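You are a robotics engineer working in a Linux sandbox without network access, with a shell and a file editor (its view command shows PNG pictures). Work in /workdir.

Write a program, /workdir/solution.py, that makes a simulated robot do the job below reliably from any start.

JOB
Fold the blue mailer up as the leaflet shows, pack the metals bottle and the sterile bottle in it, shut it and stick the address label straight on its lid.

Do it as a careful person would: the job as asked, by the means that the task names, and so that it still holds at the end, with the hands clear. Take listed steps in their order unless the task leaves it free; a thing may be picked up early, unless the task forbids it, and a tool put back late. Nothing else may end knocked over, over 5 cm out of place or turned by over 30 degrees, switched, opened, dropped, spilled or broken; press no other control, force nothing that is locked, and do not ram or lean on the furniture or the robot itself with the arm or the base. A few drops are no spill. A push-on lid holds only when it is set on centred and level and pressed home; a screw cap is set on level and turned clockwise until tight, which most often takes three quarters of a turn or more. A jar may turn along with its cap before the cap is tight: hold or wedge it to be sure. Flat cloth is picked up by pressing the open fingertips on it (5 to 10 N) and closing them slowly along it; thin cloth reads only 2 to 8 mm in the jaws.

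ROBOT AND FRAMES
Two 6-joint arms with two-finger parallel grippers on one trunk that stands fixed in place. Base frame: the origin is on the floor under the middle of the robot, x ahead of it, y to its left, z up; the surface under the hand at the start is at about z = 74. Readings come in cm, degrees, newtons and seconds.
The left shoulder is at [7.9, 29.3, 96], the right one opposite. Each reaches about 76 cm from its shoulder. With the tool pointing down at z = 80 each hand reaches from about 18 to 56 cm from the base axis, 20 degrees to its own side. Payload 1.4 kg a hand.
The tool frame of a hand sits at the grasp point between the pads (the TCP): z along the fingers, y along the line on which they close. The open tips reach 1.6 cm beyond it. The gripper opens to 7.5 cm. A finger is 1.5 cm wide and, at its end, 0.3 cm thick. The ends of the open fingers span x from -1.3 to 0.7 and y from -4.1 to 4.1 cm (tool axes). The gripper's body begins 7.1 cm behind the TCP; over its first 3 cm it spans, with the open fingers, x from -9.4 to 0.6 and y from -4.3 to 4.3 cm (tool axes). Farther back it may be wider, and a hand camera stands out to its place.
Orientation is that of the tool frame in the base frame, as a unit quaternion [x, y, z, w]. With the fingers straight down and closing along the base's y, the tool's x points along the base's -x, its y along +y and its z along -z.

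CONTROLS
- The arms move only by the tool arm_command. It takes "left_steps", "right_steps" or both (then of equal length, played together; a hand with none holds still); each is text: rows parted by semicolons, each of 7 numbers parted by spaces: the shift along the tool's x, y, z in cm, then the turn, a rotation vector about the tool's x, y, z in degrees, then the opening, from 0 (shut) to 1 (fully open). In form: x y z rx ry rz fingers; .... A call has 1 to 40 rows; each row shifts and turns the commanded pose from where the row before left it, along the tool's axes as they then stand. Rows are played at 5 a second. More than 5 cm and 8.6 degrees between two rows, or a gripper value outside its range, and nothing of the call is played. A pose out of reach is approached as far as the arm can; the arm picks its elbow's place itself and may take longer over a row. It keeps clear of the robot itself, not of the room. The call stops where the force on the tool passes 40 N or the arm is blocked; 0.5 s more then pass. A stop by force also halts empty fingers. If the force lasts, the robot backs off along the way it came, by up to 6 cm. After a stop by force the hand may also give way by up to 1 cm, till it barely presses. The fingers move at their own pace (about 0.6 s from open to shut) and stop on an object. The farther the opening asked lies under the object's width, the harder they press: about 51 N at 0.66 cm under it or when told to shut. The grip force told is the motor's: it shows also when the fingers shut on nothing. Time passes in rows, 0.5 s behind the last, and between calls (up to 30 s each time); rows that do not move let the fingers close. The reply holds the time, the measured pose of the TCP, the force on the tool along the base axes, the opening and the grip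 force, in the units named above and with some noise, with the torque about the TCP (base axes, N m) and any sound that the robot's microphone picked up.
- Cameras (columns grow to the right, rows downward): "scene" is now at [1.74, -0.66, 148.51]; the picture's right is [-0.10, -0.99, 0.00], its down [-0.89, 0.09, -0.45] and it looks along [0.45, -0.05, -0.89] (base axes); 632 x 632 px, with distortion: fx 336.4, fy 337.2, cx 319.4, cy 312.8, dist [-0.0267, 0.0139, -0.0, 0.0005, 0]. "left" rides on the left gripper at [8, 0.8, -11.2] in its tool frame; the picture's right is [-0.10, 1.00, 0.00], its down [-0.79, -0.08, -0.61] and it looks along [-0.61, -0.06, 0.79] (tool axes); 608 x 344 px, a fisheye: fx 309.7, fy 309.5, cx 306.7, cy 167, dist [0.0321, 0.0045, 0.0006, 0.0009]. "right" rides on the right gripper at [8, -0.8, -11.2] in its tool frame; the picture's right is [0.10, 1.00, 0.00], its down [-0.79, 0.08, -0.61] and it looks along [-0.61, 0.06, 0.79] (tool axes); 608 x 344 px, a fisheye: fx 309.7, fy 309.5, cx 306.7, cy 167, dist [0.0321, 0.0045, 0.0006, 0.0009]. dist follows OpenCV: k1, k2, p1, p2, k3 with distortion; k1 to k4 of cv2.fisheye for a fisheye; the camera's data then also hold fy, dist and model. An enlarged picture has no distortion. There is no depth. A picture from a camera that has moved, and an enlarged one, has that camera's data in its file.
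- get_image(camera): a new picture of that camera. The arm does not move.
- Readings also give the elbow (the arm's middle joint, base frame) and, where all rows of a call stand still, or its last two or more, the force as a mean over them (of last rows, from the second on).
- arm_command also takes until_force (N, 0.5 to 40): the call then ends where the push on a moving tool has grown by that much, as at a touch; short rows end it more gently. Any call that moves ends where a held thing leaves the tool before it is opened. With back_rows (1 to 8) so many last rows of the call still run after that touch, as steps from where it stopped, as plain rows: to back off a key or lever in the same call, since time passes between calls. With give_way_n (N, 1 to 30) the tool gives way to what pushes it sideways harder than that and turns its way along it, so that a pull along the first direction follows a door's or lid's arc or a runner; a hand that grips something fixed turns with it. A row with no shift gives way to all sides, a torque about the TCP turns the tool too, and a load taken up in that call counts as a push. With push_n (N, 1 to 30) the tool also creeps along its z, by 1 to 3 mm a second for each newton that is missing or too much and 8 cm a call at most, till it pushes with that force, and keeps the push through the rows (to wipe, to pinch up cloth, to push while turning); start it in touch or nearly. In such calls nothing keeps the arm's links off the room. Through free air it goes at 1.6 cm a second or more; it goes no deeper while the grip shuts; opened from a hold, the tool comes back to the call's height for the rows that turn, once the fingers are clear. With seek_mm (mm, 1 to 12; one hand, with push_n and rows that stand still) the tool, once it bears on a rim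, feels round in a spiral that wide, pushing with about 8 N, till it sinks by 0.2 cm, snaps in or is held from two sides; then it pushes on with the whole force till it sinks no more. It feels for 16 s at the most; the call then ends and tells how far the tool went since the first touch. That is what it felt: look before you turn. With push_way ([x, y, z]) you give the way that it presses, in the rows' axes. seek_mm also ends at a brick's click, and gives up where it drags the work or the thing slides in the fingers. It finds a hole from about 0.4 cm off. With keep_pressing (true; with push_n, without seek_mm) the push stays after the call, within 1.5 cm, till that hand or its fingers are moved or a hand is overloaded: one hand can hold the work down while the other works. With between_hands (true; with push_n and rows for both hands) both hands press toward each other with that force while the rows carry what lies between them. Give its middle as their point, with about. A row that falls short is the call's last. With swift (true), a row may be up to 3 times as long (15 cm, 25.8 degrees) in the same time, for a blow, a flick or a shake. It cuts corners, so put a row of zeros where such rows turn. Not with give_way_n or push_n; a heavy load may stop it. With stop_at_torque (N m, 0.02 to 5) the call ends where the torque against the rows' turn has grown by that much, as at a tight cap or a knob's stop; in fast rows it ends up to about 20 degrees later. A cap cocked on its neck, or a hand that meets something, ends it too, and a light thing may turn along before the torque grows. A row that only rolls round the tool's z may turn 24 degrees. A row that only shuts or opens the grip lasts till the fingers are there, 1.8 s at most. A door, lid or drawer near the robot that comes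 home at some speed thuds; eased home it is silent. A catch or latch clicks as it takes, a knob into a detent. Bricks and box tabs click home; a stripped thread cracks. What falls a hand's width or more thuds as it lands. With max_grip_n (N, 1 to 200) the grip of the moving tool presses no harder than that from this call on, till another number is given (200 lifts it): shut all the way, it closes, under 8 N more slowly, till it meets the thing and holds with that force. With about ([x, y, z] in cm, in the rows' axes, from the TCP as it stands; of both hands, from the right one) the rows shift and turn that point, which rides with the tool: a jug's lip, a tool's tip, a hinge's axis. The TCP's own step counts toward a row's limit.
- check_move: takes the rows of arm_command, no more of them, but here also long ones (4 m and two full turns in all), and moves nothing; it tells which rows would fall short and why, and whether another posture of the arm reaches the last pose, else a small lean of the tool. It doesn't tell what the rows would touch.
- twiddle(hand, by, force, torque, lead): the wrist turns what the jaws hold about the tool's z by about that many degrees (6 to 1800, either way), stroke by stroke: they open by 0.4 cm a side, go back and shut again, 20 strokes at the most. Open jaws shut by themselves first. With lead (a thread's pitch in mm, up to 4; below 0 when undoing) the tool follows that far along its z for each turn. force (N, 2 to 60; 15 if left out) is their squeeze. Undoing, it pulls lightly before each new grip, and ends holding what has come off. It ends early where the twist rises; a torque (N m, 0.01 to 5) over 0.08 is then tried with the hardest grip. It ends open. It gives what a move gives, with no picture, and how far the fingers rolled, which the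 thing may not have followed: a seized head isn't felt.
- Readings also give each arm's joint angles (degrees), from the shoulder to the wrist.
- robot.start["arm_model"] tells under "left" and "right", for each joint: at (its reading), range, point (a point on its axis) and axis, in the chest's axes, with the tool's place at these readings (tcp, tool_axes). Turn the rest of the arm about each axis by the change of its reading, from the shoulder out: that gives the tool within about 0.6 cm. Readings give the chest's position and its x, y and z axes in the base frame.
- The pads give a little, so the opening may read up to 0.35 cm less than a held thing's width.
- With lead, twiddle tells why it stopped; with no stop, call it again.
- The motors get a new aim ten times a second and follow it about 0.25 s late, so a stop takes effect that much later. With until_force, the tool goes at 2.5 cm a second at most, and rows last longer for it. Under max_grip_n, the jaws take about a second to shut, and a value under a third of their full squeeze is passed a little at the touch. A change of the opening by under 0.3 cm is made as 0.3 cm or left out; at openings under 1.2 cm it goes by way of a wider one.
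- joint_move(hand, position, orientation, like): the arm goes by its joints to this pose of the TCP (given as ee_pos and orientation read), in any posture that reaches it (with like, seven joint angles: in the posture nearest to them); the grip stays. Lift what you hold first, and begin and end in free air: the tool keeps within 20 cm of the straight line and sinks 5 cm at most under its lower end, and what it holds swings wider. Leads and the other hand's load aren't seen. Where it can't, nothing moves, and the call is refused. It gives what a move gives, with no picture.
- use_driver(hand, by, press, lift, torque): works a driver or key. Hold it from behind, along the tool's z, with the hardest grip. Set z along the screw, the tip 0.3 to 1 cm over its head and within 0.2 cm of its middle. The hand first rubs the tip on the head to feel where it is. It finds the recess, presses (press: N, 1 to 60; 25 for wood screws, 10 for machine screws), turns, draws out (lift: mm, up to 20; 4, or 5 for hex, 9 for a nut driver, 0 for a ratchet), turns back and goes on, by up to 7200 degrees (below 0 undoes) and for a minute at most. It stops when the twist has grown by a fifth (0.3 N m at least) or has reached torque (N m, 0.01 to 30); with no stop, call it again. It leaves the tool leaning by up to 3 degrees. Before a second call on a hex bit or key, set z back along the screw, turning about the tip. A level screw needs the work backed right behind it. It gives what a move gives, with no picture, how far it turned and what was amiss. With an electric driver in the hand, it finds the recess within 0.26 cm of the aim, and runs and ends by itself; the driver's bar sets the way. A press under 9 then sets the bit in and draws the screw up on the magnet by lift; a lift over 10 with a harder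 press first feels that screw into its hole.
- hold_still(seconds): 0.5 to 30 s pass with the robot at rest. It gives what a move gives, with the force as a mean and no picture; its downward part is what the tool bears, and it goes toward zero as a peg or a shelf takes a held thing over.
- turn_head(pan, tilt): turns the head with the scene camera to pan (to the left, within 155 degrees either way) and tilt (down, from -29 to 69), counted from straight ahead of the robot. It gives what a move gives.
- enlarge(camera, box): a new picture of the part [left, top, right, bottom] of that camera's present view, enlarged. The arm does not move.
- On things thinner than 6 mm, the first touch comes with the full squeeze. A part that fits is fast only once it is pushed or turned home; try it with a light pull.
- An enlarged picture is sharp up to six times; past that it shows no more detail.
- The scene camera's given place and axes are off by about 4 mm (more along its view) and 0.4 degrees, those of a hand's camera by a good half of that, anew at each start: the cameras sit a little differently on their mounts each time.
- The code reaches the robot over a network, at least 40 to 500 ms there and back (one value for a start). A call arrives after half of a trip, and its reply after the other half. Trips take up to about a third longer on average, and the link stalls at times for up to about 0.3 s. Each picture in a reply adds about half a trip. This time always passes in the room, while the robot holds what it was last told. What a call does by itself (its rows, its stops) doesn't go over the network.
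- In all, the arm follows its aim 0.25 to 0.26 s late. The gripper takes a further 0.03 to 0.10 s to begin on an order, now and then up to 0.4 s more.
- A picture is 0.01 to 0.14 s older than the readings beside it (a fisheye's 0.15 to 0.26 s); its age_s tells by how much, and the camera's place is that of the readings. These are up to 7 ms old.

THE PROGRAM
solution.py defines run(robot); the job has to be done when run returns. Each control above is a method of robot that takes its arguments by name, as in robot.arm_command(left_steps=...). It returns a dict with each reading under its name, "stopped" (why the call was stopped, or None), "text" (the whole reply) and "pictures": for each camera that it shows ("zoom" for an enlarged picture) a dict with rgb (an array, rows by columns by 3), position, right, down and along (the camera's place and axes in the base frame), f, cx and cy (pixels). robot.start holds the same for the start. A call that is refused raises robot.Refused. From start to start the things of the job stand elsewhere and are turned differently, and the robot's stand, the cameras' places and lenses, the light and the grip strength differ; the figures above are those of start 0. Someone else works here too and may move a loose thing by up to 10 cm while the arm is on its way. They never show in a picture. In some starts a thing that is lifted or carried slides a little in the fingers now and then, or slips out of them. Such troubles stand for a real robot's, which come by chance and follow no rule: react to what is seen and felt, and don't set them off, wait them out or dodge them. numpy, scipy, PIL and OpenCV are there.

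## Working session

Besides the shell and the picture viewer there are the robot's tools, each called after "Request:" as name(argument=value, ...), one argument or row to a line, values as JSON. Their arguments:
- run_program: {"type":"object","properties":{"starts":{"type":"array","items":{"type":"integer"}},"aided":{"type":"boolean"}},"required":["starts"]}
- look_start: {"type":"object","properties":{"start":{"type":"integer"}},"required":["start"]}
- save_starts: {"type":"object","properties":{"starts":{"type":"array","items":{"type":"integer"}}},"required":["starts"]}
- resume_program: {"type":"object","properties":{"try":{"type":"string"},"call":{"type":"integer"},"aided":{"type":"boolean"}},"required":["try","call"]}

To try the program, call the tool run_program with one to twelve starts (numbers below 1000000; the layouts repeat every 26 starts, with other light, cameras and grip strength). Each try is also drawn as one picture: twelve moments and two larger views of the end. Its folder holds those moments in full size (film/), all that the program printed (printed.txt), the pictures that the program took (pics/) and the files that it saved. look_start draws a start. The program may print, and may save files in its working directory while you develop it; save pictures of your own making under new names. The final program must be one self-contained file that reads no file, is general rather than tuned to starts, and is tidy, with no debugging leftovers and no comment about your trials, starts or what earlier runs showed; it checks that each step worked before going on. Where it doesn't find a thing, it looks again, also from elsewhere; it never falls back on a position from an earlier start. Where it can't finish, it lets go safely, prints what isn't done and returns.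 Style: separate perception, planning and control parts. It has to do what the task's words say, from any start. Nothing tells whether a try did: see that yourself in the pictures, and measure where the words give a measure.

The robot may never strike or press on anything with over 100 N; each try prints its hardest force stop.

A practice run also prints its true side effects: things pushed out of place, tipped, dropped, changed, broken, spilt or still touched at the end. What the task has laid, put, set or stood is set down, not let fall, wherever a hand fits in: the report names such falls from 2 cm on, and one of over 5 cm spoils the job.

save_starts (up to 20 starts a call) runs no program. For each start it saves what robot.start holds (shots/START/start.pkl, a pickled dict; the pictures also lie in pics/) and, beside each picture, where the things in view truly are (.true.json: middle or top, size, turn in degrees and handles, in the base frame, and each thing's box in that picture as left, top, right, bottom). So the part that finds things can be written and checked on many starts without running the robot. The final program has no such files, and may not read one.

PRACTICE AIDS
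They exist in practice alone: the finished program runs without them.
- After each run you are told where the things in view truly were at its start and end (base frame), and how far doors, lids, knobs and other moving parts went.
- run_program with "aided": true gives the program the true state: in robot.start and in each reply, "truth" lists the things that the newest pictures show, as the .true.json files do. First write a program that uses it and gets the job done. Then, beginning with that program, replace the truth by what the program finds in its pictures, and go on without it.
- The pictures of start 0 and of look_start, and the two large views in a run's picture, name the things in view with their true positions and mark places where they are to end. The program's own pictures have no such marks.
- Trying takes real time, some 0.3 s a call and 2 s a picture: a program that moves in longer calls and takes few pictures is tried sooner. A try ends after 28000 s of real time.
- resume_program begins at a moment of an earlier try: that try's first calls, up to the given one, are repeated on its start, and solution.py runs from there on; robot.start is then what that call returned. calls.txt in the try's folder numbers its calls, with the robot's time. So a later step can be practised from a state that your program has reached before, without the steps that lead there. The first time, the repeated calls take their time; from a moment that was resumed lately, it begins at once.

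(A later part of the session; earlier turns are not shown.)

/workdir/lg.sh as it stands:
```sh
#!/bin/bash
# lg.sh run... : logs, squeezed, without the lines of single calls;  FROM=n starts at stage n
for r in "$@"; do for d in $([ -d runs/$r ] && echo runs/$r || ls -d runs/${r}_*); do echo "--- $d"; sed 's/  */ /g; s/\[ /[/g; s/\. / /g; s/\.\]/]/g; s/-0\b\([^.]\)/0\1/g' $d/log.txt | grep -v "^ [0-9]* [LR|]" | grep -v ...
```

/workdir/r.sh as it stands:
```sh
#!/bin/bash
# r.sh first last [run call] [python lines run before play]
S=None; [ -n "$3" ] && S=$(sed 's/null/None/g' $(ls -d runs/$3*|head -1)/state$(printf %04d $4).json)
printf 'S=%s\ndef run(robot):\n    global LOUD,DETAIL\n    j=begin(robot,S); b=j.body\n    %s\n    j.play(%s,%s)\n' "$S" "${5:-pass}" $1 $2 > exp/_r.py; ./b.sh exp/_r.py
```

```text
truly, parts that move: blue mailer right front ear turns from 90 (shut) to 0 (open) degrees: -0 at the start, -65.1 to 153.9 on the way, 89.5 at the end; blue mailer right outer wall turns from 90 (shut) to 0 (open) degrees: 0 at the start, -0.1 to 90.6 on the way, 89.5 at the end; blue mailer right wall top turns from 90 (shut) to 0 (open) degrees: 0 at the start, -1.3 to 101.7 on the way, 94.7 at the end; blue mailer right inner wall turns from 90 (shut) to 0 (open) degrees: 0 at the start, 0 to 109.4 on the way, 84.5 at the end; blue mailer front wall turns from 90 (shut) to 0 (open) degrees: 0 at the start, 0 to 160.8 on the way, 89.3 at the end; blue mailer right back ear turns from 90 (shut) to 0 (open) degrees: 0 at the start, -27.7 to 147 on the way, 89.5 at the end; blue mailer left front ear turns from 90 (shut) to 0 (open) degrees: -0 at the start, -65.1 to 151.4 on the way, 89.5 at the end; blue mailer back wall turns from 90 (shut) to 0 (open) degrees: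 -0 at the start, -0.1 to 153.2 on the way, 91.2 at the end
THROUGH #623

start 122: the program ran to its end; ended at 1497 s after 638 calls; force stops 1, the hardest at 40 N; side effects: none; picture: runs/130_start122/film.png
truly, at the start (base frame, cm): blue mailer middle [45.5, 16.4, 74.1], turned 164.0 degrees; metals bottle middle [37.2, 39.9, 75.7], turned -112.0 degrees; blue mailer inside top [45.4, 16.0, 74.2], turned 164.0 degrees; sterile bottle middle [47.7, 41.7, 75.7], turned -139.0 degrees; address label middle [57.0, -27.8, 81.5], turned -70.0 degrees; blue mailer right inner wall middle [28.7, 21.1, 74.1], turned to 0.0 degrees (shut 90.0, open 0.0); blue mailer right wall top middle [31.3, 20.3, 74.1], turned to 0.0 degrees (shut 90.0, open 0.0); blue mailer right front ear middle [36.4, 26.8, 74.1], turned to -0.0 degrees (shut 90.0, open 0.0); blue mailer right lid wing middle [31.1, 4.1, 74.1], turned to 0.0 degrees (shut 90.0, open 0.0); blue mailer right outer wall middle [33.9, 19.6, 74.1], turned to 0.0 degrees (shut 90.0, open 0.0); blue mailer tuck flap middle [39.4, -5.7, 74.1], turned to -0.0 degrees (shut 90.0, open 0.0); blue mailer right back ear middle [32.3, 12.1, 74.1], turned to 0.0 degrees (shut 90.0, open 0.0); blue mailer lid middle [41.4, 1.4, 74.1], turned to -0.0 degrees (shut 90.0, open 0.0); blue mailer front wall middle [47.6, 23.8, 74.1], turned to 0.0 degrees (shut 90.0, open 0.0); blue mailer back wall middle [43.4, 8.8, 74.1], turned to -0.0 degrees (shut 90.0, open 0.0); blue mailer left lid wing middle [51.5, -1.6, 74.1], turned to 0.0 degrees (shut 90.0, open 0.0)
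truly, at the end (base frame, cm): blue mailer middle [43.4, 0.8, 74.1], turned -87.0 degrees; address label middle [44.2, -1.4, 79.1], turned -86.0 degrees; blue mailer left wall top middle [43.0, 10.2, 79.1], turned to 87.8 degrees (shut 90.0, open 0.0); blue mailer right wall top middle [43.9, -8.6, 79.1], turned to 94.7 degrees (shut 90.0, open 0.0); blue mailer right front ear middle [40.9, -8.7, 76.5], turned to 89.5 degrees (shut 90.0, open 0.0); blue mailer left front ear middle [40.0, 10.0, 76.5], turned to 89.5 degrees (shut 90.0, open 0.0); blue mailer left outer wall middle [43.0, 10.4, 76.6], turned to 89.5 degrees (shut 90.0, open 0.0); blue mailer right outer wall middle [43.9, -8.8, 76.6], turned to 89.5 degrees (shut 90.0, open 0.0); blue mailer left inner wall middle [43.0, 9.9, 76.7], turned to 91.4 degrees (shut 90.0, open 0.0); blue mailer right inner wall middle [43.9, -8.3, 76.6], turned to 84.4 degrees (shut 90.0, open 0.0); blue mailer right lid wing middle [43.7, -7.7, 77.1], turned to 96.5 degrees (shut 90.0, open 0.0); blue mailer left lid wing middle [42.9, 9.1, 77.1], turned to 103.2 degrees (shut 90.0, open 0.0); blue mailer front wall middle [38.1, 0.5, 76.6], turned to 89.3 degrees (shut 90.0, open 0.0); blue mailer tuck flap middle [38.3, 0.5, 76.5], turned to 88.4 degrees (shut 90.0, open 0.0); blue mailer lid middle [43.5, 0.8, 78.9], turned to 91.1 degrees (shut 90.0, open 0.0); label feeder middle [61.1, -26.3, 77.7], turned -70.0 degrees
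truly, parts that move: blue mailer right inner wall turns from 90 (shut) to 0 (open) degrees: 0 at the start, -0.1 to 109.1 on the way, 84.4 at the end; blue mailer right wall top turns from 90 (shut) to 0 (open) degrees: 0 at the start, 0 to 103.7 on the way, 94.7 at the end; blue mailer right front ear turns from 90 (shut) to 0 (open) degrees: -0 at the start, -72.3 to 150.8 on the way, 89.5 at the end; blue mailer right lid wing turns from 90 (shut) to 0 (open) degrees: 0 at the start, 0 to 172 on the way, 96.5 at the end; blue mailer right outer wall turns from 90 (shut) to 0 (open) degrees: 0 at the start, -0.4 to 90.6 on the way, 89.5 at the end; blue mailer tuck flap turns from 90 (shut) to 0 (open) degrees: -0 at the start, -0 to 121 on the way, 88.4 at the end; blue mailer right back ear turns from 90 (shut) to 0 (open) degrees: 0 at the start, -38.9 to 148.1 on the way, 89.5 at the end; blue mailer lid turns from 90 (shut) to 0 (open) degrees: -0 at the start, -9.9 to 91.3 on the way, 91.1 at the end
THROUGH #638

start 123: the program ran to its end; ended at 1319 s after 605 calls; force stops 1, the hardest at 40 N; side effects: none; picture: runs/130_start123/film.png
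truly, at the start (base frame, cm): blue mailer middle [36.7, 1.2, 74.1], turned -90.0 degrees; metals bottle middle [43.4, 26.0, 75.7], turned -17.0 degrees; blue mailer inside top [37.1, 1.2, 74.2], turned -90.0 degrees; sterile bottle middle [49.5, 14.9, 75.8], turned -167.0 degrees; address label middle [53.0, -33.1, 81.5], turned -94.0 degrees; blue mailer left inner wall middle [36.7, 18.7, 74.1], turned to 0.0 degrees (shut 90.0, open 0.0); blue mailer right front ear middle [29.0, -10.4, 74.1], turned to -0.0 degrees (shut 90.0, open 0.0); blue mailer left wall top middle [36.7, 16.0, 74.1], turned to 0.0 degrees (shut 90.0, open 0.0); blue mailer right outer wall middle [36.6, -10.9, 74.1], turned to -0.0 degrees (shut 90.0, open 0.0); blue mailer right wall top middle [36.6, -13.6, 74.1], turned to 0.0 degrees (shut 90.0, open 0.0); blue mailer left outer wall middle [36.7, 13.3, 74.1], turned to 0.0 degrees (shut 90.0, open 0.0); blue mailer right inner wall middle [36.6, -16.3, 74.1], turned to 0.0 degrees (shut 90.0, open 0.0); blue mailer left front ear middle [29.0, 12.8, 74.1], turned to -0.0 degrees (shut 90.0, open 0.0); blue mailer left back ear middle [44.3, 12.8, 74.1], turned to 0.0 degrees (shut 90.0, open 0.0); blue mailer front wall middle [28.9, 1.2, 74.1], turned to 0.0 degrees (shut 90.0, open 0.0); blue mailer right back ear middle [44.3, -10.4, 74.1], turned to 0.0 degrees (shut 90.0, open 0.0)
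truly, at the end (base frame, cm): blue mailer middle [42.1, 4.2, 74.1], turned -90.0 degrees; metals bottle middle [42.7, 6.9, 75.9], turned -90.0 degrees; blue mailer inside top [42.5, 4.2, 74.2], turned -90.0 degrees; sterile bottle middle [42.1, 1.2, 75.9], turned -89.0 degrees; address label middle [42.2, 2.1, 79.0], turned -90.0 degrees; blue mailer right wall top middle [42.1, -5.1, 79.1], turned to 94.4 degrees (shut 90.0, open 0.0); blue mailer left wall top middle [42.1, 13.6, 79.1], turned to 85.1 degrees (shut 90.0, open 0.0); blue mailer right front ear middle [39.1, -5.1, 76.5], turned to 89.5 degrees (shut 90.0, open 0.0); blue mailer left front ear middle [39.0, 13.6, 76.5], turned to 89.5 degrees (shut 90.0, open 0.0); blue mailer right outer wall middle [42.1, -5.4, 76.6], turned to 89.5 degrees (shut 90.0, open 0.0); blue mailer left outer wall middle [42.1, 13.8, 76.6], turned to 89.5 degrees (shut 90.0, open 0.0); blue mailer right inner wall middle [42.1, -4.9, 76.6], turned to 84.8 degrees (shut 90.0, open 0.0); blue mailer right lid wing middle [42.0, -4.4, 77.1], turned to 93.8 degrees (shut 90.0, open 0.0); blue mailer left inner wall middle [42.1, 13.3, 76.7], turned to 94.0 degrees (shut 90.0, open 0.0); blue mailer left lid wing middle [42.0, 12.6, 77.1], turned to 103.2 degrees (shut 90.0, open 0.0); blue mailer right back ear middle [45.1, -5.1, 76.4], turned to 89.5 degrees (shut 90.0, open 0.0)
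truly, parts that move: blue mailer left inner wall turns from 90 (shut) to 0 (open) degrees: 0 at the start, 0 to 124.9 on the way, 94 at the end; blue mailer right front ear turns from 90 (shut) to 0 (open) degrees: -0 at the start, -72.6 to 149.6 on the way, 89.5 at the end; blue mailer left wall top turns from 90 (shut) to 0 (open) degrees: 0 at the start, -1.2 to 87.6 on the way, 85.1 at the end; blue mailer right outer wall turns from 90 (shut) to 0 (open) degrees: -0 at the start, -0.4 to 90.6 on the way, 89.5 at the end; blue mailer right wall top turns from 90 (shut) to 0 (open) degrees: 0 at the start, 0 to 103.6 on the way, 94.4 at the end; blue mailer left outer wall turns from 90 (shut) to 0 (open) degrees: 0 at the start, -4.1 to 90.6 on the way, 89.5 at the end; blue mailer right inner wall turns from 90 (shut) to 0 (open) degrees: 0 at the start, 0 to 111.7 on the way, 84.8 at the end; blue mailer left front ear turns from 90 (shut) to 0 (open) degrees: -0 at the start, -72.6 to 153.4 on the way, 89.5 at the end
THROUGH #605

start 124: the program ran to its end; ended at 1323 s after 602 calls; force stops 0; side effects: none; picture: runs/130_start124/film.png
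truly, at the start (base frame, cm): blue mailer middle [37.1, 5.7, 74.1], turned -92.0 degrees; metals bottle middle [34.9, 36.2, 75.7], turned 122.0 degrees; blue mailer inside top [37.5, 5.6, 74.2], turned -92.0 degrees; sterile bottle middle [55.1, 32.0, 75.7], turned -4.0 degrees; address label middle [40.3, -43.4, 81.5], turned -75.0 degrees; blue mailer left inner wall middle [37.8, 23.2, 74.1], turned to 0.0 degrees (shut 90.0, open 0.0); blue mailer left wall top middle [37.7, 20.5, 74.1], turned to 0.0 degrees (shut 90.0, open 0.0); blue mailer left outer wall middle [37.6, 17.8, 74.1], turned to 0.0 degrees (shut 90.0, open 0.0); blue mailer left front ear middle [29.9, 17.6, 74.1], turned to -0.0 degrees (shut 90.0, open 0.0); blue mailer left back ear middle [45.2, 17.0, 74.1], turned to 0.0 degrees (shut 90.0, open 0.0); blue mailer right front ear middle [29.1, -5.7, 74.1], turned to -0.0 degrees (shut 90.0, open 0.0); blue mailer left lid wing middle [53.2, 15.7, 74.1], turned to 0.0 degrees (shut 90.0, open 0.0); blue mailer front wall middle [29.4, 5.9, 74.1], turned to 0.0 degrees (shut 90.0, open 0.0); blue mailer right outer wall middle [36.7, -6.4, 74.1], turned to 0.0 degrees (shut 90.0, open 0.0); blue mailer right wall top middle [36.6, -9.2, 74.1], turned to 0.0 degrees (shut 90.0, open 0.0); blue mailer back wall middle [44.9, 5.4, 74.1], turned to -0.0 degrees (shut 90.0, open 0.0)
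truly, at the end (base frame, cm): blue mailer middle [40.7, 6.7, 74.1], turned -94.0 degrees; metals bottle middle [41.0, 9.7, 75.9], turned 86.0 degrees; address label middle [40.7, 5.0, 79.1], turned -95.0 degrees; blue mailer right wall top middle [40.1, -2.6, 79.1], turned to 85.7 degrees (shut 90.0, open 0.0); blue mailer left wall top middle [41.3, 16.1, 79.1], turned to 87.8 degrees (shut 90.0, open 0.0); blue mailer right front ear middle [37.0, -2.4, 76.5], turned to 89.5 degrees (shut 90.0, open 0.0); blue mailer left front ear middle [38.3, 16.3, 76.5], turned to 89.5 degrees (shut 90.0, open 0.0); blue mailer right outer wall middle [40.0, -2.8, 76.6], turned to 89.5 degrees (shut 90.0, open 0.0); blue mailer right inner wall middle [40.1, -2.3, 76.7], turned to 93.5 degrees (shut 90.0, open 0.0); blue mailer right lid wing middle [40.0, -1.6, 77.1], turned to 103.3 degrees (shut 90.0, open 0.0); blue mailer left outer wall middle [41.3, 16.3, 76.6], turned to 89.5 degrees (shut 90.0, open 0.0); blue mailer left inner wall middle [41.3, 15.8, 76.7], turned to 91.4 degrees (shut 90.0, open 0.0); blue mailer left lid wing middle [41.1, 15.3, 77.1], turned to 94.4 degrees (shut 90.0, open 0.0); label feeder middle [44.4, -42.3, 77.7], turned -75.0 degrees; blue mailer lid middle [40.7, 6.7, 78.9], turned to 91.1 degrees (shut 90.0, open 0.0); blue mailer front wall middle [35.4, 7.1, 76.6], turned to 89.3 degrees (shut 90.0, open 0.0)
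truly, parts that move: blue mailer left inner wall turns from 90 (shut) to 0 (open) degrees: 0 at the start, 0 to 107.6 on the way, 91.4 at the end; blue mailer left wall top turns from 90 (shut) to 0 (open) degrees: 0 at the start, -1.3 to 103.8 on the way, 87.8 at the end; blue mailer left outer wall turns from 90 (shut) to 0 (open) degrees: 0 at the start, -6.1 to 90.5 on the way, 89.5 at the end; blue mailer left front ear turns from 90 (shut) to 0 (open) degrees: -0 at the start, -72.3 to 150.6 on the way, 89.5 at the end; blue mailer left back ear turns from 90 (shut) to 0 (open) degrees: 0 at the start, -39.1 to 141.8 on the way, 89.5 at the end; blue mailer right front ear turns from 90 (shut) to 0 (open) degrees: -0 at the start, -72.3 to 155.5 on the way, 89.5 at the end; blue mailer left lid wing turns from 90 (shut) to 0 (open) degrees: 0 at the start, -14.2 to 172 on the way, 94.4 at the end; blue mailer front wall turns from 90 (shut) to 0 (open) degrees: 0 at the start, 0 to 162.2 on the way, 89.3 at the end
THROUGH #602

start 125: the program ran to its end; ended at 1224 s after 608 calls; force stops 0; side effects: none; picture: runs/130_start125/film.png
truly, at the start (base frame, cm): blue mailer middle [44.4, -6.4, 74.1], turned -120.0 degrees; metals bottle middle [52.7, 25.0, 75.7], turned 52.0 degrees; blue mailer inside top [44.8, -6.6, 74.2], turned -120.0 degrees; sterile bottle middle [58.2, 11.1, 75.8], turned -153.0 degrees; address label middle [59.7, -35.7, 81.5], turned -54.0 degrees; blue mailer right inner wall middle [35.7, -21.6, 74.1], turned to 0.0 degrees (shut 90.0, open 0.0); blue mailer right wall top middle [37.1, -19.3, 74.1], turned to 0.0 degrees (shut 90.0, open 0.0); blue mailer right outer wall middle [38.4, -16.9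, 74.1], turned to -0.0 degrees (shut 90.0, open 0.0); blue mailer right front ear middle [32.0, -12.7, 74.1], turned to -0.0 degrees (shut 90.0, open 0.0); blue mailer right back ear middle [45.3, -20.3, 74.1], turned to 0.0 degrees (shut 90.0, open 0.0); blue mailer front wall middle [37.7, -2.6, 74.1], turned to -0.0 degrees (shut 90.0, open 0.0); blue mailer right lid wing middle [52.8, -23.4, 74.1], turned to 0.0 degrees (shut 90.0, open 0.0); blue mailer back wall middle [51.2, -10.3, 74.1], turned to -0.0 degrees (shut 90.0, open 0.0); blue mailer lid middle [57.9, -14.1, 74.1], turned to -0.0 degrees (shut 90.0, open 0.0); blue mailer left front ear middle [43.6, 7.5, 74.1], turned to -0.0 degrees (shut 90.0, open 0.0); blue mailer left outer wall middle [50.5, 4.1, 74.1], turned to -0.0 degrees (shut 90.0, open 0.0)
truly, at the end (base frame, cm): blue mailer middle [44.2, 0.8, 74.1], turned -86.0 degrees; address label middle [44.7, -1.4, 79.0], turned -86.0 degrees; blue mailer left wall top middle [43.5, 10.1, 79.1], turned to 85.8 degrees (shut 90.0, open 0.0); blue mailer right wall top middle [44.9, -8.6, 79.1], turned to 89.6 degrees (shut 90.0, open 0.0); blue mailer left front ear middle [40.5, 9.9, 76.5], turned to 89.5 degrees (shut 90.0, open 0.0); blue mailer right front ear middle [41.9, -8.8, 76.5], turned to 89.5 degrees (shut 90.0, open 0.0); blue mailer left outer wall middle [43.5, 10.4, 76.6], turned to 89.5 degrees (shut 90.0, open 0.0); blue mailer left inner wall middle [43.5, 9.9, 76.7], turned to 93.4 degrees (shut 90.0, open 0.0); blue mailer left lid wing middle [43.5, 9.3, 77.1], turned to 97.0 degrees (shut 90.0, open 0.0); blue mailer right outer wall middle [45.0, -8.8, 76.6], turned to 89.5 degrees (shut 90.0, open 0.0); blue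 mailer right lid wing middle [44.8, -7.9, 77.1], turned to 91.8 degrees (shut 90.0, open 0.0); blue mailer right inner wall middle [44.9, -8.3, 76.7], turned to 89.5 degrees (shut 90.0, open 0.0); blue mailer front wall middle [38.9, 0.4, 76.6], turned to 89.3 degrees (shut 90.0, open 0.0); blue mailer tuck flap middle [39.1, 0.4, 76.5], turned to 88.4 degrees (shut 90.0, open 0.0); blue mailer lid middle [44.2, 0.8, 78.9], turned to 91.1 degrees (shut 90.0, open 0.0); label feeder middle [63.1, -33.1, 77.7], turned -54.0 degrees
truly, parts that move: blue mailer right inner wall turns from 90 (shut) to 0 (open) degrees: 0 at the start, 0 to 104.9 on the way, 89.5 at the end; blue mailer right wall top turns from 90 (shut) to 0 (open) degrees: 0 at the start, -1.2 to 103.8 on the way, 89.6 at the end; blue mailer right outer wall turns from 90 (shut) to 0 (open) degrees: -0 at the start, -6.1 to 90.5 on the way, 89.5 at the end; blue mailer right front ear turns from 90 (shut) to 0 (open) degrees: -0 at the start, -34.6 to 151.6 on the way, 89.5 at the end; blue mailer right back ear turns from 90 (shut) to 0 (open) degrees: 0 at the start, -42.2 to 146.4 on the way, 89.5 at the end; blue mailer front wall turns from 90 (shut) to 0 (open) degrees: -0 at the start, -0 to 151.5 on the way, 89.3 at the end; blue mailer right lid wing turns from 90 (shut) to 0 (open) degrees: 0 at the start, -0.1 to 172 on the way, 91.8 at the end; blue mailer back wall turns from 90 (shut) to 0 (open) degrees: -0 at the start, -0.2 to 157.3 on the way, 91.2 at the end
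THROUGH #608

start 126: the program ran to its end; ended at 1736 s after 753 calls; force stops 0; side effects: none; picture: runs/130_start126/film.png
truly, at the start (base frame, cm): blue mailer middle [42.8, 7.7, 74.1], turned -20.0 degrees; metals bottle middle [45.0, 44.8, 75.7], turned -160.0 degrees; blue mailer inside top [43.0, 8.1, 74.2], turned -20.0 degrees; sterile bottle middle [55.1, 44.4, 75.7], turned 169.0 degrees; address label middle [48.0, -22.9, 81.5], turned -72.0 degrees; blue mailer left front ear middle [29.2, 4.6, 74.1], turned to -0.0 degrees (shut 90.0, open 0.0); blue mailer front wall middle [40.1, 0.5, 74.1], turned to 0.0 degrees (shut 90.0, open 0.0); blue mailer left outer wall middle [31.5, 12.0, 74.1], turned to -0.0 degrees (shut 90.0, open 0.0); blue mailer left wall top middle [28.9, 12.9, 74.1], turned to 0.0 degrees (shut 90.0, open 0.0); blue mailer left inner wall middle [26.4, 13.9, 74.1], turned to 0.0 degrees (shut 90.0, open 0.0); blue mailer left back ear middle [34.6, 19.0, 74.1], turned to 0.0 degrees (shut 90.0, open 0.0); blue mailer right front ear middle [51.0, -3.5, 74.1], turned to -0.0 degrees (shut 90.0, open 0.0); blue mailer back wall middle [45.5, 15.1, 74.1], turned to -0.0 degrees (shut 90.0, open 0.0); blue mailer right outer wall middle [54.2, 3.5, 74.1], turned to 0.0 degrees (shut 90.0, open 0.0); label feeder middle [52.0, -21.5, 77.7], turned -72.0 degrees; blue mailer right wall top middle [56.7, 2.6, 74.1], turned to 0.0 degrees (shut 90.0, open 0.0)
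truly, at the end (base frame, cm): blue mailer middle [40.8, 11.2, 74.1], turned -95.0 degrees; metals bottle middle [41.7, 13.8, 75.9], turned -95.0 degrees; sterile bottle middle [41.6, 8.2, 75.9], turned 84.0 degrees; address label middle [40.7, 9.0, 79.0], turned -96.0 degrees; blue mailer right wall top middle [39.9, 1.8, 79.1], turned to 88.3 degrees (shut 90.0, open 0.0); blue mailer right front ear middle [36.9, 2.1, 76.5], turned to 89.5 degrees (shut 90.0, open 0.0); blue mailer left wall top middle [41.7, 20.5, 79.1], turned to 89.4 degrees (shut 90.0, open 0.0); blue mailer right outer wall middle [39.9, 1.6, 76.6], turned to 89.5 degrees (shut 90.0, open 0.0); blue mailer right inner wall middle [39.9, 2.1, 76.7], turned to 90.8 degrees (shut 90.0, open 0.0); blue mailer left front ear middle [38.7, 20.8, 76.5], turned to 89.5 degrees (shut 90.0, open 0.0); blue mailer right lid wing middle [39.9, 2.9, 77.1], turned to 103.2 degrees (shut 90.0, open 0.0); label feeder middle [52.0, -21.5, 77.7], turned -72.0 degrees; blue mailer left outer wall middle [41.7, 20.7, 76.6], turned to 89.5 degrees (shut 90.0, open 0.0); blue mailer left lid wing middle [41.5, 19.8, 77.1], turned to 91.8 degrees (shut 90.0, open 0.0); blue mailer left inner wall middle [41.7, 20.2, 76.7], turned to 89.8 degrees (shut 90.0, open 0.0); blue mailer lid middle [40.8, 11.2, 78.9], turned to 91.2 degrees (shut 90.0, open 0.0)
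truly, parts that move: blue mailer left front ear turns from 90 (shut) to 0 (open) degrees: -0 at the start, -26.1 to 149.3 on the way, 89.5 at the end; blue mailer front wall turns from 90 (shut) to 0 (open) degrees: 0 at the start, -0.1 to 148.3 on the way, 89.3 at the end; blue mailer left outer wall turns from 90 (shut) to 0 (open) degrees: -0 at the start, -6.2 to 90.5 on the way, 89.5 at the end; blue mailer left wall top turns from 90 (shut) to 0 (open) degrees: 0 at the start, -1.5 to 103.8 on the way, 89.4 at the end; blue mailer left inner wall turns from 90 (shut) to 0 (open) degrees: 0 at the start, 0 to 103.7 on the way, 89.8 at the end; blue mailer left back ear turns from 90 (shut) to 0 (open) degrees: 0 at the start, -54.3 to 141.8 on the way, 89.5 at the end; blue mailer right front ear turns from 90 (shut) to 0 (open) degrees: -0 at the start, -26.1 to 153.3 on the way, 89.5 at the end; blue mailer back wall turns from 90 (shut) to 0 (open) degrees: -0 at the start, -0.2 to 157.7 on the way, 91.1 at the end
THROUGH #753

start 127: the program ran to its end; ended at 1529 s after 645 calls; force stops 1, the hardest at 40 N; side effects: none; picture: runs/130_start127/film.png
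truly, at the start (base frame, cm): blue mailer middle [42.5, 2.5, 74.1], turned 126.0 degrees; metals bottle middle [55.7, 30.7, 75.7], turned -27.0 degrees; blue mailer inside top [42.2, 2.3, 74.2], turned 126.0 degrees; sterile bottle middle [55.0, 40.6, 75.7], turned 83.0 degrees; address label middle [49.3, -34.5, 81.5], turned -73.0 degrees; blue mailer lid middle [30.0, -6.6, 74.1], turned to -0.0 degrees (shut 90.0, open 0.0); blue mailer tuck flap middle [24.0, -10.9, 74.1], turned to -0.0 degrees (shut 90.0, open 0.0); blue mailer right lid wing middle [23.6, 1.8, 74.1], turned to 0.0 degrees (shut 90.0, open 0.0); blue mailer back wall middle [36.2, -2.1, 74.1], turned to -0.0 degrees (shut 90.0, open 0.0); blue mailer right back ear middle [29.5, 7.4, 74.1], turned to 0.0 degrees (shut 90.0, open 0.0); blue mailer left lid wing middle [36.1, -15.3, 74.1], turned to 0.0 degrees (shut 90.0, open 0.0); blue mailer left back ear middle [43.2, -11.4, 74.1], turned to 0.0 degrees (shut 90.0, open 0.0); blue mailer right outer wall middle [35.4, 12.3, 74.1], turned to 0.0 degrees (shut 90.0, open 0.0); blue mailer right wall top middle [33.8, 14.5, 74.1], turned to 0.0 degrees (shut 90.0, open 0.0); blue mailer right inner wall middle [32.2, 16.7, 74.1], turned to 0.0 degrees (shut 90.0, open 0.0); blue mailer left outer wall middle [49.6, -7.3, 74.1], turned to -0.0 degrees (shut 90.0, open 0.0)
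truly, at the end (base frame, cm): blue mailer middle [41.1, 7.6, 74.1], turned -89.0 degrees; metals bottle middle [41.1, 10.4, 75.9], turned -89.0 degrees; sterile bottle middle [42.3, 4.6, 75.9], turned 92.0 degrees; address label middle [41.4, 5.4, 79.0], turned -90.0 degrees; blue mailer right wall top middle [41.3, -1.8, 79.1], turned to 85.9 degrees (shut 90.0, open 0.0); blue mailer left wall top middle [40.9, 17.0, 79.1], turned to 91.5 degrees (shut 90.0, open 0.0); blue mailer right front ear middle [38.2, -1.8, 76.5], turned to 89.5 degrees (shut 90.0, open 0.0); blue mailer left front ear middle [37.9, 16.9, 76.5], turned to 89.5 degrees (shut 90.0, open 0.0); blue mailer right outer wall middle [41.3, -2.0, 76.6], turned to 89.5 degrees (shut 90.0, open 0.0); blue mailer right inner wall middle [41.3, -1.5, 76.7], turned to 93.2 degrees (shut 90.0, open 0.0); blue mailer left outer wall middle [40.9, 17.2, 76.6], turned to 89.5 degrees (shut 90.0, open 0.0); blue mailer right lid wing middle [41.1, -0.9, 77.1], turned to 99.9 degrees (shut 90.0, open 0.0); blue mailer left inner wall middle [40.9, 16.7, 76.6], turned to 87.7 degrees (shut 90.0, open 0.0); blue mailer left lid wing middle [40.8, 16.2, 77.1], turned to 94.1 degrees (shut 90.0, open 0.0); label feeder middle [53.5, -33.3, 77.7], turned -73.0 degrees; blue mailer front wall middle [35.7, 7.5, 76.6], turned to 89.2 degrees (shut 90.0, open 0.0)
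truly, parts that move: blue mailer lid turns from 90 (shut) to 0 (open) degrees: -0 at the start, -5.2 to 91.2 on the way, 91 at the end; blue mailer tuck flap turns from 90 (shut) to 0 (open) degrees: -0 at the start, -1.4 to 122.3 on the way, 88.5 at the end; blue mailer right lid wing turns from 90 (shut) to 0 (open) degrees: 0 at the start, 0 to 172 on the way, 99.9 at the end; blue mailer back wall turns from 90 (shut) to 0 (open) degrees: -0 at the start, -0.6 to 154.8 on the way, 91.3 at the end; blue mailer right back ear turns from 90 (shut) to 0 (open) degrees: 0 at the start, -31 to 144.6 on the way, 89.5 at the end; blue mailer left lid wing turns from 90 (shut) to 0 (open) degrees: 0 at the start, -1.1 to 172 on the way, 94.1 at the end; blue mailer left back ear turns from 90 (shut) to 0 (open) degrees: 0 at the start, -32 to 142.2 on the way, 89.5 at the end; blue mailer right outer wall turns from 90 (shut) to 0 (open) degrees: 0 at the start, -0.1 to 90.6 on the way, 89.5 at the end
THROUGH #645

start 129: the program ran to its end; ended at 1460 s after 715 calls; force stops 0; side effects: none; picture: runs/130_start129/film.png
truly, at the start (base frame, cm): blue mailer middle [42.2, 1.9, 74.1], turned -36.0 degrees; metals bottle middle [38.3, 40.2, 75.7], turned -14.0 degrees; blue mailer inside top [42.4, 2.2, 74.2], turned -36.0 degrees; sterile bottle middle [50.0, 31.6, 75.7], turned 79.0 degrees; address label middle [46.5, -23.9, 81.5], turned -123.0 degrees; blue mailer left lid wing middle [42.8, 20.8, 74.1], turned to 0.0 degrees (shut 90.0, open 0.0); blue mailer left back ear middle [37.2, 14.9, 74.1], turned to 0.0 degrees (shut 90.0, open 0.0); blue mailer left front ear middle [28.3, 2.5, 74.1], turned to -0.0 degrees (shut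 90.0, open 0.0); blue mailer front wall middle [37.6, -4.4, 74.1], turned to 0.0 degrees (shut 90.0, open 0.0); blue mailer left inner wall middle [28.0, 12.1, 74.1], turned to 0.0 degrees (shut 90.0, open 0.0); blue mailer left wall top middle [30.2, 10.6, 74.1], turned to 0.0 degrees (shut 90.0, open 0.0); blue mailer left outer wall middle [32.4, 9.0, 74.1], turned to -0.0 degrees (shut 90.0, open 0.0); blue mailer lid middle [51.3, 14.4, 74.1], turned to -0.0 degrees (shut 90.0, open 0.0); blue mailer tuck flap middle [55.6, 20.4, 74.1], turned to -0.0 degrees (shut 90.0, open 0.0); blue mailer back wall middle [46.8, 8.2, 74.1], turned to -0.0 degrees (shut 90.0, open 0.0); blue mailer right front ear middle [47.1, -11.1, 74.1], turned to -0.0 degrees (shut 90.0, open 0.0)
truly, at the end (base frame, cm): blue mailer middle [42.4, 6.1, 74.1], turned -96.0 degrees; metals bottle middle [43.0, 8.9, 75.9], turned -95.0 degrees; blue mailer inside top [42.8, 6.0, 74.2], turned -96.0 degrees; sterile bottle middle [42.6, 3.1, 75.9], turned 85.0 degrees; address label middle [42.5, 3.9, 79.0], turned -97.0 degrees; blue mailer right wall top middle [41.4, -3.2, 79.1], turned to 90.8 degrees (shut 90.0, open 0.0); label feeder middle [50.1, -26.3, 77.7], turned -123.0 degrees; blue mailer left wall top middle [43.3, 15.4, 79.1], turned to 86.1 degrees (shut 90.0, open 0.0); blue mailer right front ear middle [38.4, -2.9, 76.5], turned to 89.5 degrees (shut 90.0, open 0.0); blue mailer left front ear middle [40.3, 15.7, 76.5], turned to 89.5 degrees (shut 90.0, open 0.0); blue mailer right outer wall middle [41.4, -3.5, 76.6], turned to 89.5 degrees (shut 90.0, open 0.0); blue mailer right inner wall middle [41.4, -3.0, 76.6], turned to 88.3 degrees (shut 90.0, open 0.0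); blue mailer right lid wing middle [41.4, -2.5, 77.1], turned to 93.3 degrees (shut 90.0, open 0.0); blue mailer left outer wall middle [43.3, 15.6, 76.6], turned to 89.5 degrees (shut 90.0, open 0.0); blue mailer left inner wall middle [43.3, 15.1, 76.7], turned to 93.1 degrees (shut 90.0, open 0.0); blue mailer left lid wing middle [43.1, 14.4, 77.1], turned to 103.2 degrees (shut 90.0, open 0.0)
truly, parts that move: blue mailer left lid wing turns from 90 (shut) to 0 (open) degrees: 0 at the start, 0 to 172 on the way, 103.2 at the end; blue mailer left back ear turns from 90 (shut) to 0 (open) degrees: 0 at the start, -30.4 to 142.6 on the way, 89.5 at the end; blue mailer left front ear turns from 90 (shut) to 0 (open) degrees: -0 at the start, -9.9 to 145.5 on the way, 89.5 at the end; blue mailer front wall turns from 90 (shut) to 0 (open) degrees: 0 at the start, 0 to 142.8 on the way, 89.2 at the end; blue mailer left inner wall turns from 90 (shut) to 0 (open) degrees: 0 at the start, 0 to 126.2 on the way, 93.1 at the end; blue mailer left wall top turns from 90 (shut) to 0 (open) degrees: 0 at the start, -0.4 to 88.3 on the way, 86.1 at the end; blue mailer left outer wall turns from 90 (shut) to 0 (open) degrees: -0 at the start, -4.8 to 90.6 on the way, 89.5 at the end; blue mailer lid turns from 90 (shut) to 0 (open) degrees: -0 at the start, -6.9 to 91.4 on the way, 91 at the end
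THROUGH #715

start 133: the program ran to its end; ended at 1544 s after 730 calls; force stops 0; side effects: none; picture: runs/130_start133/film.png
truly, at the start (base frame, cm): blue mailer middle [46.2, -5.0, 74.1], turned 95.0 degrees; metals bottle middle [33.2, 21.1, 75.7], turned -41.0 degrees; blue mailer inside top [45.8, -5.0, 74.2], turned 95.0 degrees; sterile bottle middle [43.4, 32.2, 75.7], turned 148.0 degrees; address label middle [32.9, -32.7, 81.5], turned -109.0 degrees; blue mailer right lid wing middle [29.7, 4.2, 74.1], turned to 0.0 degrees (shut 90.0, open 0.0); blue mailer right back ear middle [37.6, 6.0, 74.1], turned to 0.0 degrees (shut 90.0, open 0.0); blue mailer right inner wall middle [44.7, 12.5, 74.1], turned to 0.0 degrees (shut 90.0, open 0.0); blue mailer right wall top middle [45.0, 9.8, 74.1], turned to 0.0 degrees (shut 90.0, open 0.0); blue mailer left lid wing middle [31.5, -16.9, 74.1], turned to 0.0 degrees (shut 90.0, open 0.0); blue mailer right outer wall middle [45.2, 7.1, 74.1], turned to 0.0 degrees (shut 90.0, open 0.0); blue mailer lid middle [30.8, -6.3, 74.1], turned to -0.0 degrees (shut 90.0, open 0.0); blue mailer left back ear middle [39.6, -17.2, 74.1], turned to 0.0 degrees (shut 90.0, open 0.0); blue mailer tuck flap middle [23.5, -6.9, 74.1], turned to -0.0 degrees (shut 90.0, open 0.0); blue mailer back wall middle [38.5, -5.6, 74.1], turned to -0.0 degrees (shut 90.0, open 0.0); label feeder middle [37.0, -34.1, 77.7], turned -109.0 degrees
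truly, at the end (base frame, cm): blue mailer middle [42.1, -1.9, 74.1], turned -87.0 degrees; address label middle [41.7, -3.9, 79.0], turned -86.0 degrees; label feeder middle [37.0, -34.1, 77.7], turned -109.0 degrees; blue mailer left wall top middle [41.6, 7.5, 79.1], turned to 86.1 degrees (shut 90.0, open 0.0); blue mailer right wall top middle [42.7, -11.2, 79.1], turned to 87.8 degrees (shut 90.0, open 0.0); blue mailer right front ear middle [39.6, -11.4, 76.5], turned to 89.5 degrees (shut 90.0, open 0.0); blue mailer left front ear middle [38.5, 7.3, 76.5], turned to 89.5 degrees (shut 90.0, open 0.0); blue mailer left outer wall middle [41.6, 7.7, 76.6], turned to 89.5 degrees (shut 90.0, open 0.0); blue mailer left lid wing middle [41.5, 6.8, 77.1], turned to 91.3 degrees (shut 90.0, open 0.0); blue mailer left inner wall middle [41.6, 7.2, 76.7], turned to 93.1 degrees (shut 90.0, open 0.0); blue mailer right outer wall middle [42.7, -11.5, 76.6], turned to 89.5 degrees (shut 90.0, open 0.0); blue mailer right inner wall middle [42.6, -10.9, 76.7], turned to 91.3 degrees (shut 90.0, open 0.0); blue mailer right lid wing middle [42.5, -10.2, 77.1], turned to 103.2 degrees (shut 90.0, open 0.0); blue mailer front wall middle [36.8, -2.2, 76.6], turned to 89.3 degrees (shut 90.0, open 0.0); blue mailer lid middle [42.1, -1.9, 78.9], turned to 91.1 degrees (shut 90.0, open 0.0); blue mailer tuck flap middle [37.0, -2.2, 76.5], turned to 88.4 degrees (shut 90.0, open 0.0)
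truly, parts that move: blue mailer right lid wing turns from 90 (shut) to 0 (open) degrees: 0 at the start, 0 to 172 on the way, 103.2 at the end; blue mailer right back ear turns from 90 (shut) to 0 (open) degrees: 0 at the start, -28.2 to 143.7 on the way, 89.5 at the end; blue mailer right inner wall turns from 90 (shut) to 0 (open) degrees: 0 at the start, -0.1 to 112.3 on the way, 91.3 at the end; blue mailer right wall top turns from 90 (shut) to 0 (open) degrees: 0 at the start, 0 to 101 on the way, 87.8 at the end; blue mailer left lid wing turns from 90 (shut) to 0 (open) degrees: 0 at the start, 0 to 172 on the way, 91.3 at the end; blue mailer right outer wall turns from 90 (shut) to 0 (open) degrees: 0 at the start, -0.5 to 90.6 on the way, 89.5 at the end; blue mailer lid turns from 90 (shut) to 0 (open) degrees: -0 at the start, -10.1 to 91.3 on the way, 91.1 at the end; blue mailer left back ear turns from 90 (shut) to 0 (open) degrees: 0 at the start, -29 to 139.1 on the way, 89.5 at the end
THROUGH #730

start 144: the program ran to its end; ended at 1566 s after 710 calls; force stops 2, the hardest at 40 N; side effects: none; picture: runs/130_start144/film.png
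truly, at the start (base frame, cm): blue mailer middle [41.8, -8.9, 74.1], turned -119.0 degrees; metals bottle middle [45.3, 20.7, 75.7], turned 153.0 degrees; blue mailer inside top [42.1, -9.1, 74.2], turned -119.0 degrees; sterile bottle middle [31.6, 18.5, 75.7], turned -93.0 degrees; address label middle [38.8, -32.6, 81.5], turned -119.0 degrees; blue mailer left front ear middle [40.6, 5.0, 74.1], turned to -0.0 degrees (shut 90.0, open 0.0); blue mailer right front ear middle [29.5, -15.4, 74.1], turned to -0.0 degrees (shut 90.0, open 0.0); blue mailer front wall middle [35.0, -5.2, 74.1], turned to 0.0 degrees (shut 90.0, open 0.0); blue mailer right outer wall middle [36.0, -19.5, 74.1], turned to 0.0 degrees (shut 90.0, open 0.0); blue mailer right wall top middle [34.7, -21.9, 74.1], turned to 0.0 degrees (shut 90.0, open 0.0); blue mailer right inner wall middle [33.4, -24.3, 74.1], turned to 0.0 degrees (shut 90.0, open 0.0); blue mailer left outer wall middle [47.6, 1.7, 74.1], turned to 0.0 degrees (shut 90.0, open 0.0); blue mailer left wall top middle [48.9, 4.1, 74.1], turned to 0.0 degrees (shut 90.0, open 0.0); blue mailer left inner wall middle [50.2, 6.5, 74.1], turned to 0.0 degrees (shut 90.0, open 0.0); blue mailer right back ear middle [42.9, -22.7, 74.1], turned to 0.0 degrees (shut 90.0, open 0.0); blue mailer back wall middle [48.7, -12.6, 74.1], turned to -0.0 degrees (shut 90.0, open 0.0)
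truly, at the end (base frame, cm): blue mailer middle [41.1, 7.3, 74.1], turned -91.0 degrees; metals bottle middle [42.7, 10.2, 75.9], turned -91.0 degrees; sterile bottle middle [42.5, 4.7, 75.9], turned -90.0 degrees; address label middle [41.2, 5.1, 79.0], turned -92.0 degrees; blue mailer right wall top middle [41.0, -2.1, 79.1], turned to 83.0 degrees (shut 90.0, open 0.0); label feeder middle [42.5, -34.6, 77.7], turned -119.0 degrees; blue mailer left wall top middle [41.3, 16.7, 79.1], turned to 95.0 degrees (shut 90.0, open 0.0); blue mailer right front ear middle [37.9, -2.0, 76.5], turned to 89.5 degrees (shut 90.0, open 0.0); blue mailer left front ear middle [38.2, 16.7, 76.5], turned to 89.5 degrees (shut 90.0, open 0.0); blue mailer right outer wall middle [41.0, -2.3, 76.6], turned to 89.5 degrees (shut 90.0, open 0.0); blue mailer right inner wall middle [41.0, -1.8, 76.7], turned to 96.1 degrees (shut 90.0, open 0.0); blue mailer left outer wall middle [41.3, 16.9, 76.6], turned to 89.5 degrees (shut 90.0, open 0.0); blue mailer right lid wing middle [40.9, -1.3, 77.1], turned to 93.3 degrees (shut 90.0, open 0.0); blue mailer left inner wall middle [41.3, 16.4, 76.6], turned to 84.2 degrees (shut 90.0, open 0.0); blue mailer left lid wing middle [41.2, 15.8, 77.1], turned to 97.3 degrees (shut 90.0, open 0.0); blue mailer right back ear middle [43.9, -2.1, 76.4], turned to 89.5 degrees (shut 90.0, open 0.0)
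truly, parts that move: blue mailer left front ear turns from 90 (shut) to 0 (open) degrees: -0 at the start, -69.2 to 154.6 on the way, 89.5 at the end; blue mailer right front ear turns from 90 (shut) to 0 (open) degrees: -0 at the start, -69.2 to 150.6 on the way, 89.5 at the end; blue mailer front wall turns from 90 (shut) to 0 (open) degrees: 0 at the start, 0 to 161.9 on the way, 89.4 at the end; blue mailer right outer wall turns from 90 (shut) to 0 (open) degrees: 0 at the start, -0.4 to 90.6 on the way, 89.5 at the end; blue mailer right wall top turns from 90 (shut) to 0 (open) degrees: 0 at the start, 0 to 88.1 on the way, 83 at the end; blue mailer right inner wall turns from 90 (shut) to 0 (open) degrees: 0 at the start, 0 to 125.5 on the way, 96.1 at the end; blue mailer left outer wall turns from 90 (shut) to 0 (open) degrees: 0 at the start, -5.3 to 90.5 on the way, 89.5 at the end; blue mailer left wall top turns from 90 (shut) to 0 (open) degrees: 0 at the start, -1.2 to 103.7 on the way, 95 at the end
THROUGH #710
```

```bash
cd /workdir; rm -rf p_130; cp -r p p_130; for s in 119 120 121 122 123 124 125 126 127 129 133 144; do FROM=0 W=100 ./lg.sh 130_start$s | grep -E "^ *!|STOP|RESET|LACK|stray|SOUND.*(thud|crack)|---|NOT F|clicks [01]|== " | grep -v "left the tool" | awk '/^==/{st=$2; next} {print st": "$0}' | cut -c1-125; done
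```

```text
: --- runs/130_start119
: --- runs/130_start120
: --- runs/130_start121
5:  !carry#331-336: the sterile bottle was not gripped
5:  !set_aside#331-336: the sterile bottle was not gripped
5:  stray 0.05
: --- runs/130_start122
1:  STOP 20 stopped in row 39 (left hand): the force on the tool passed its limit at 40 N (the readings
1:  !slide#12-20: stopped in row 39 (left hand): the force on the tool passed its limit at 40 N (t
6:  RESET 473 right [-0.1 -1.4 4 -1 0.2 0.9]
: --- runs/130_start123
3:  STOP 111 stopped in row 17 (left hand): the force on the tool passed its limit at 40 N (the reading
3:  RESET 151 left [0.3 1.4 -3.2 3.1 0.7 0.4]
: --- runs/130_start124
9:  LACK right 1.1 [33 -20 91] 3.2 12.0
9:  RESET 592 right [-55.6 -22.3 22.4 -32.2 -76.3 -32.6]
: --- runs/130_start125
3:  STOP 166 stopped in row 22 (right hand): the arm was blocked; the commanded pose is now the measure
4:  RESET 328 right [0.1 -0.7 5.3 -2.6 -0.2 0.4]
: --- runs/130_start126
3:  STOP 149 stopped in row 22 (left hand): the arm was blocked; the commanded pose is now the measured
: --- runs/130_start127
1:  STOP 20 stopped in row 36 (right hand): the force on the tool passed its limit at 40 N (the reading
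1:  !slide#12-20: stopped in row 36 (right hand): the force on the tool passed its limit at 40 N (
3:  STOP 156 stopped in row 21 (left hand): the arm was blocked; the commanded pose is now the measured
: --- runs/130_start129
5:  stray 0.04
: --- runs/130_start133
4:  !carry#315-320: the metals bottle was not gripped
4:  !set_aside#315-320: the metals bottle was not gripped
4:  stray 0.03
5:  stray 0.04
9:  LACK right 0.8 [33 -29 91] 2.3 6.1
: --- runs/130_start144
1:  STOP 32 stopped in row 8 (left hand): the force on the tool passed its limit at 40 N (the readings 
1:  !slide#24-32: stopped in row 8 (left hand): the force on the tool passed its limit at 40 N (th
1:  STOP 48 stopped in row 11 (left hand): the force on the tool passed its limit at 40 N (the readings
1:  !slide#40-48: stopped in row 11 (left hand): the force on the tool passed its limit at 40 N (t
```

```bash
cd /workdir && wc -l p/*.py && ls && diff -rq p p_130; cat full.sh
```

```text
   400 p/10_geometry.py
   489 p/20_perception.py
   800 p/30_planning.py
   258 p/40_control.py
    59 p/45_scene.py
   373 p/48_hands.py
   407 p/50_job.py
  2786 total
D.pkl
__pycache__
a.txt
b.sh
b.txt
cal.txt
calres.pkl
chk.py
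dev.py
devtools.py
dj.sh
dt.sh
e.py
e1.py
e118.py
e119.py
e119b.py
e120.py
e128.py
e2.py
e3.py
e4.py
e5.py
e6.py
e7.py
ed.py
exp
full.sh
geo.py
lay.py
ld.py
lg.sh
lk.py
m.py
mont.py
near.py
off.py
p
p_109
p_115
p_117
p_120
p_124
p_127
p_130
p_old
pics
r.sh
rect.py
runs
self.pkl
sheet.py
shots
snaps.py
solution.py
src
start0
t1.py
t10.py
t11.py
t12.py
t13.py
t14.py
t15.py
t16.py
t17.py
t18.py
t19.py
t2.py
t20.py
t21.py
t22.py
t23.py
t24.py
t25.py
t26.py
t27.py
t28.py
t3.py
t30.py
t31.py
t32.py
t33.py
t4.py
t40.py
t41.py
t42.py
t43.py
t44.py
t45.py
t46.py
t5.py
t50.py
t51.py
t52.py
t53.py
t54.py
t55.py
t56.py
t57.py
t58.py
t6.py
t60.py
t61.py
t62.py
t7.py
t8.py
t9.py
v
v.png
#!/bin/bash
./r.sh 0 9 "" "" "DETAIL=('raise_side','lock_side','push_round','pinch_wing','hold_lid','let_go_of_wing','let_go_of_lid','shut','carry','take_label','lay_label','rub_label','prise','slide','tow','pin','unpin','withdraw','travel','shift','bend_lid'); j.on=('',); b.joints=True"
```

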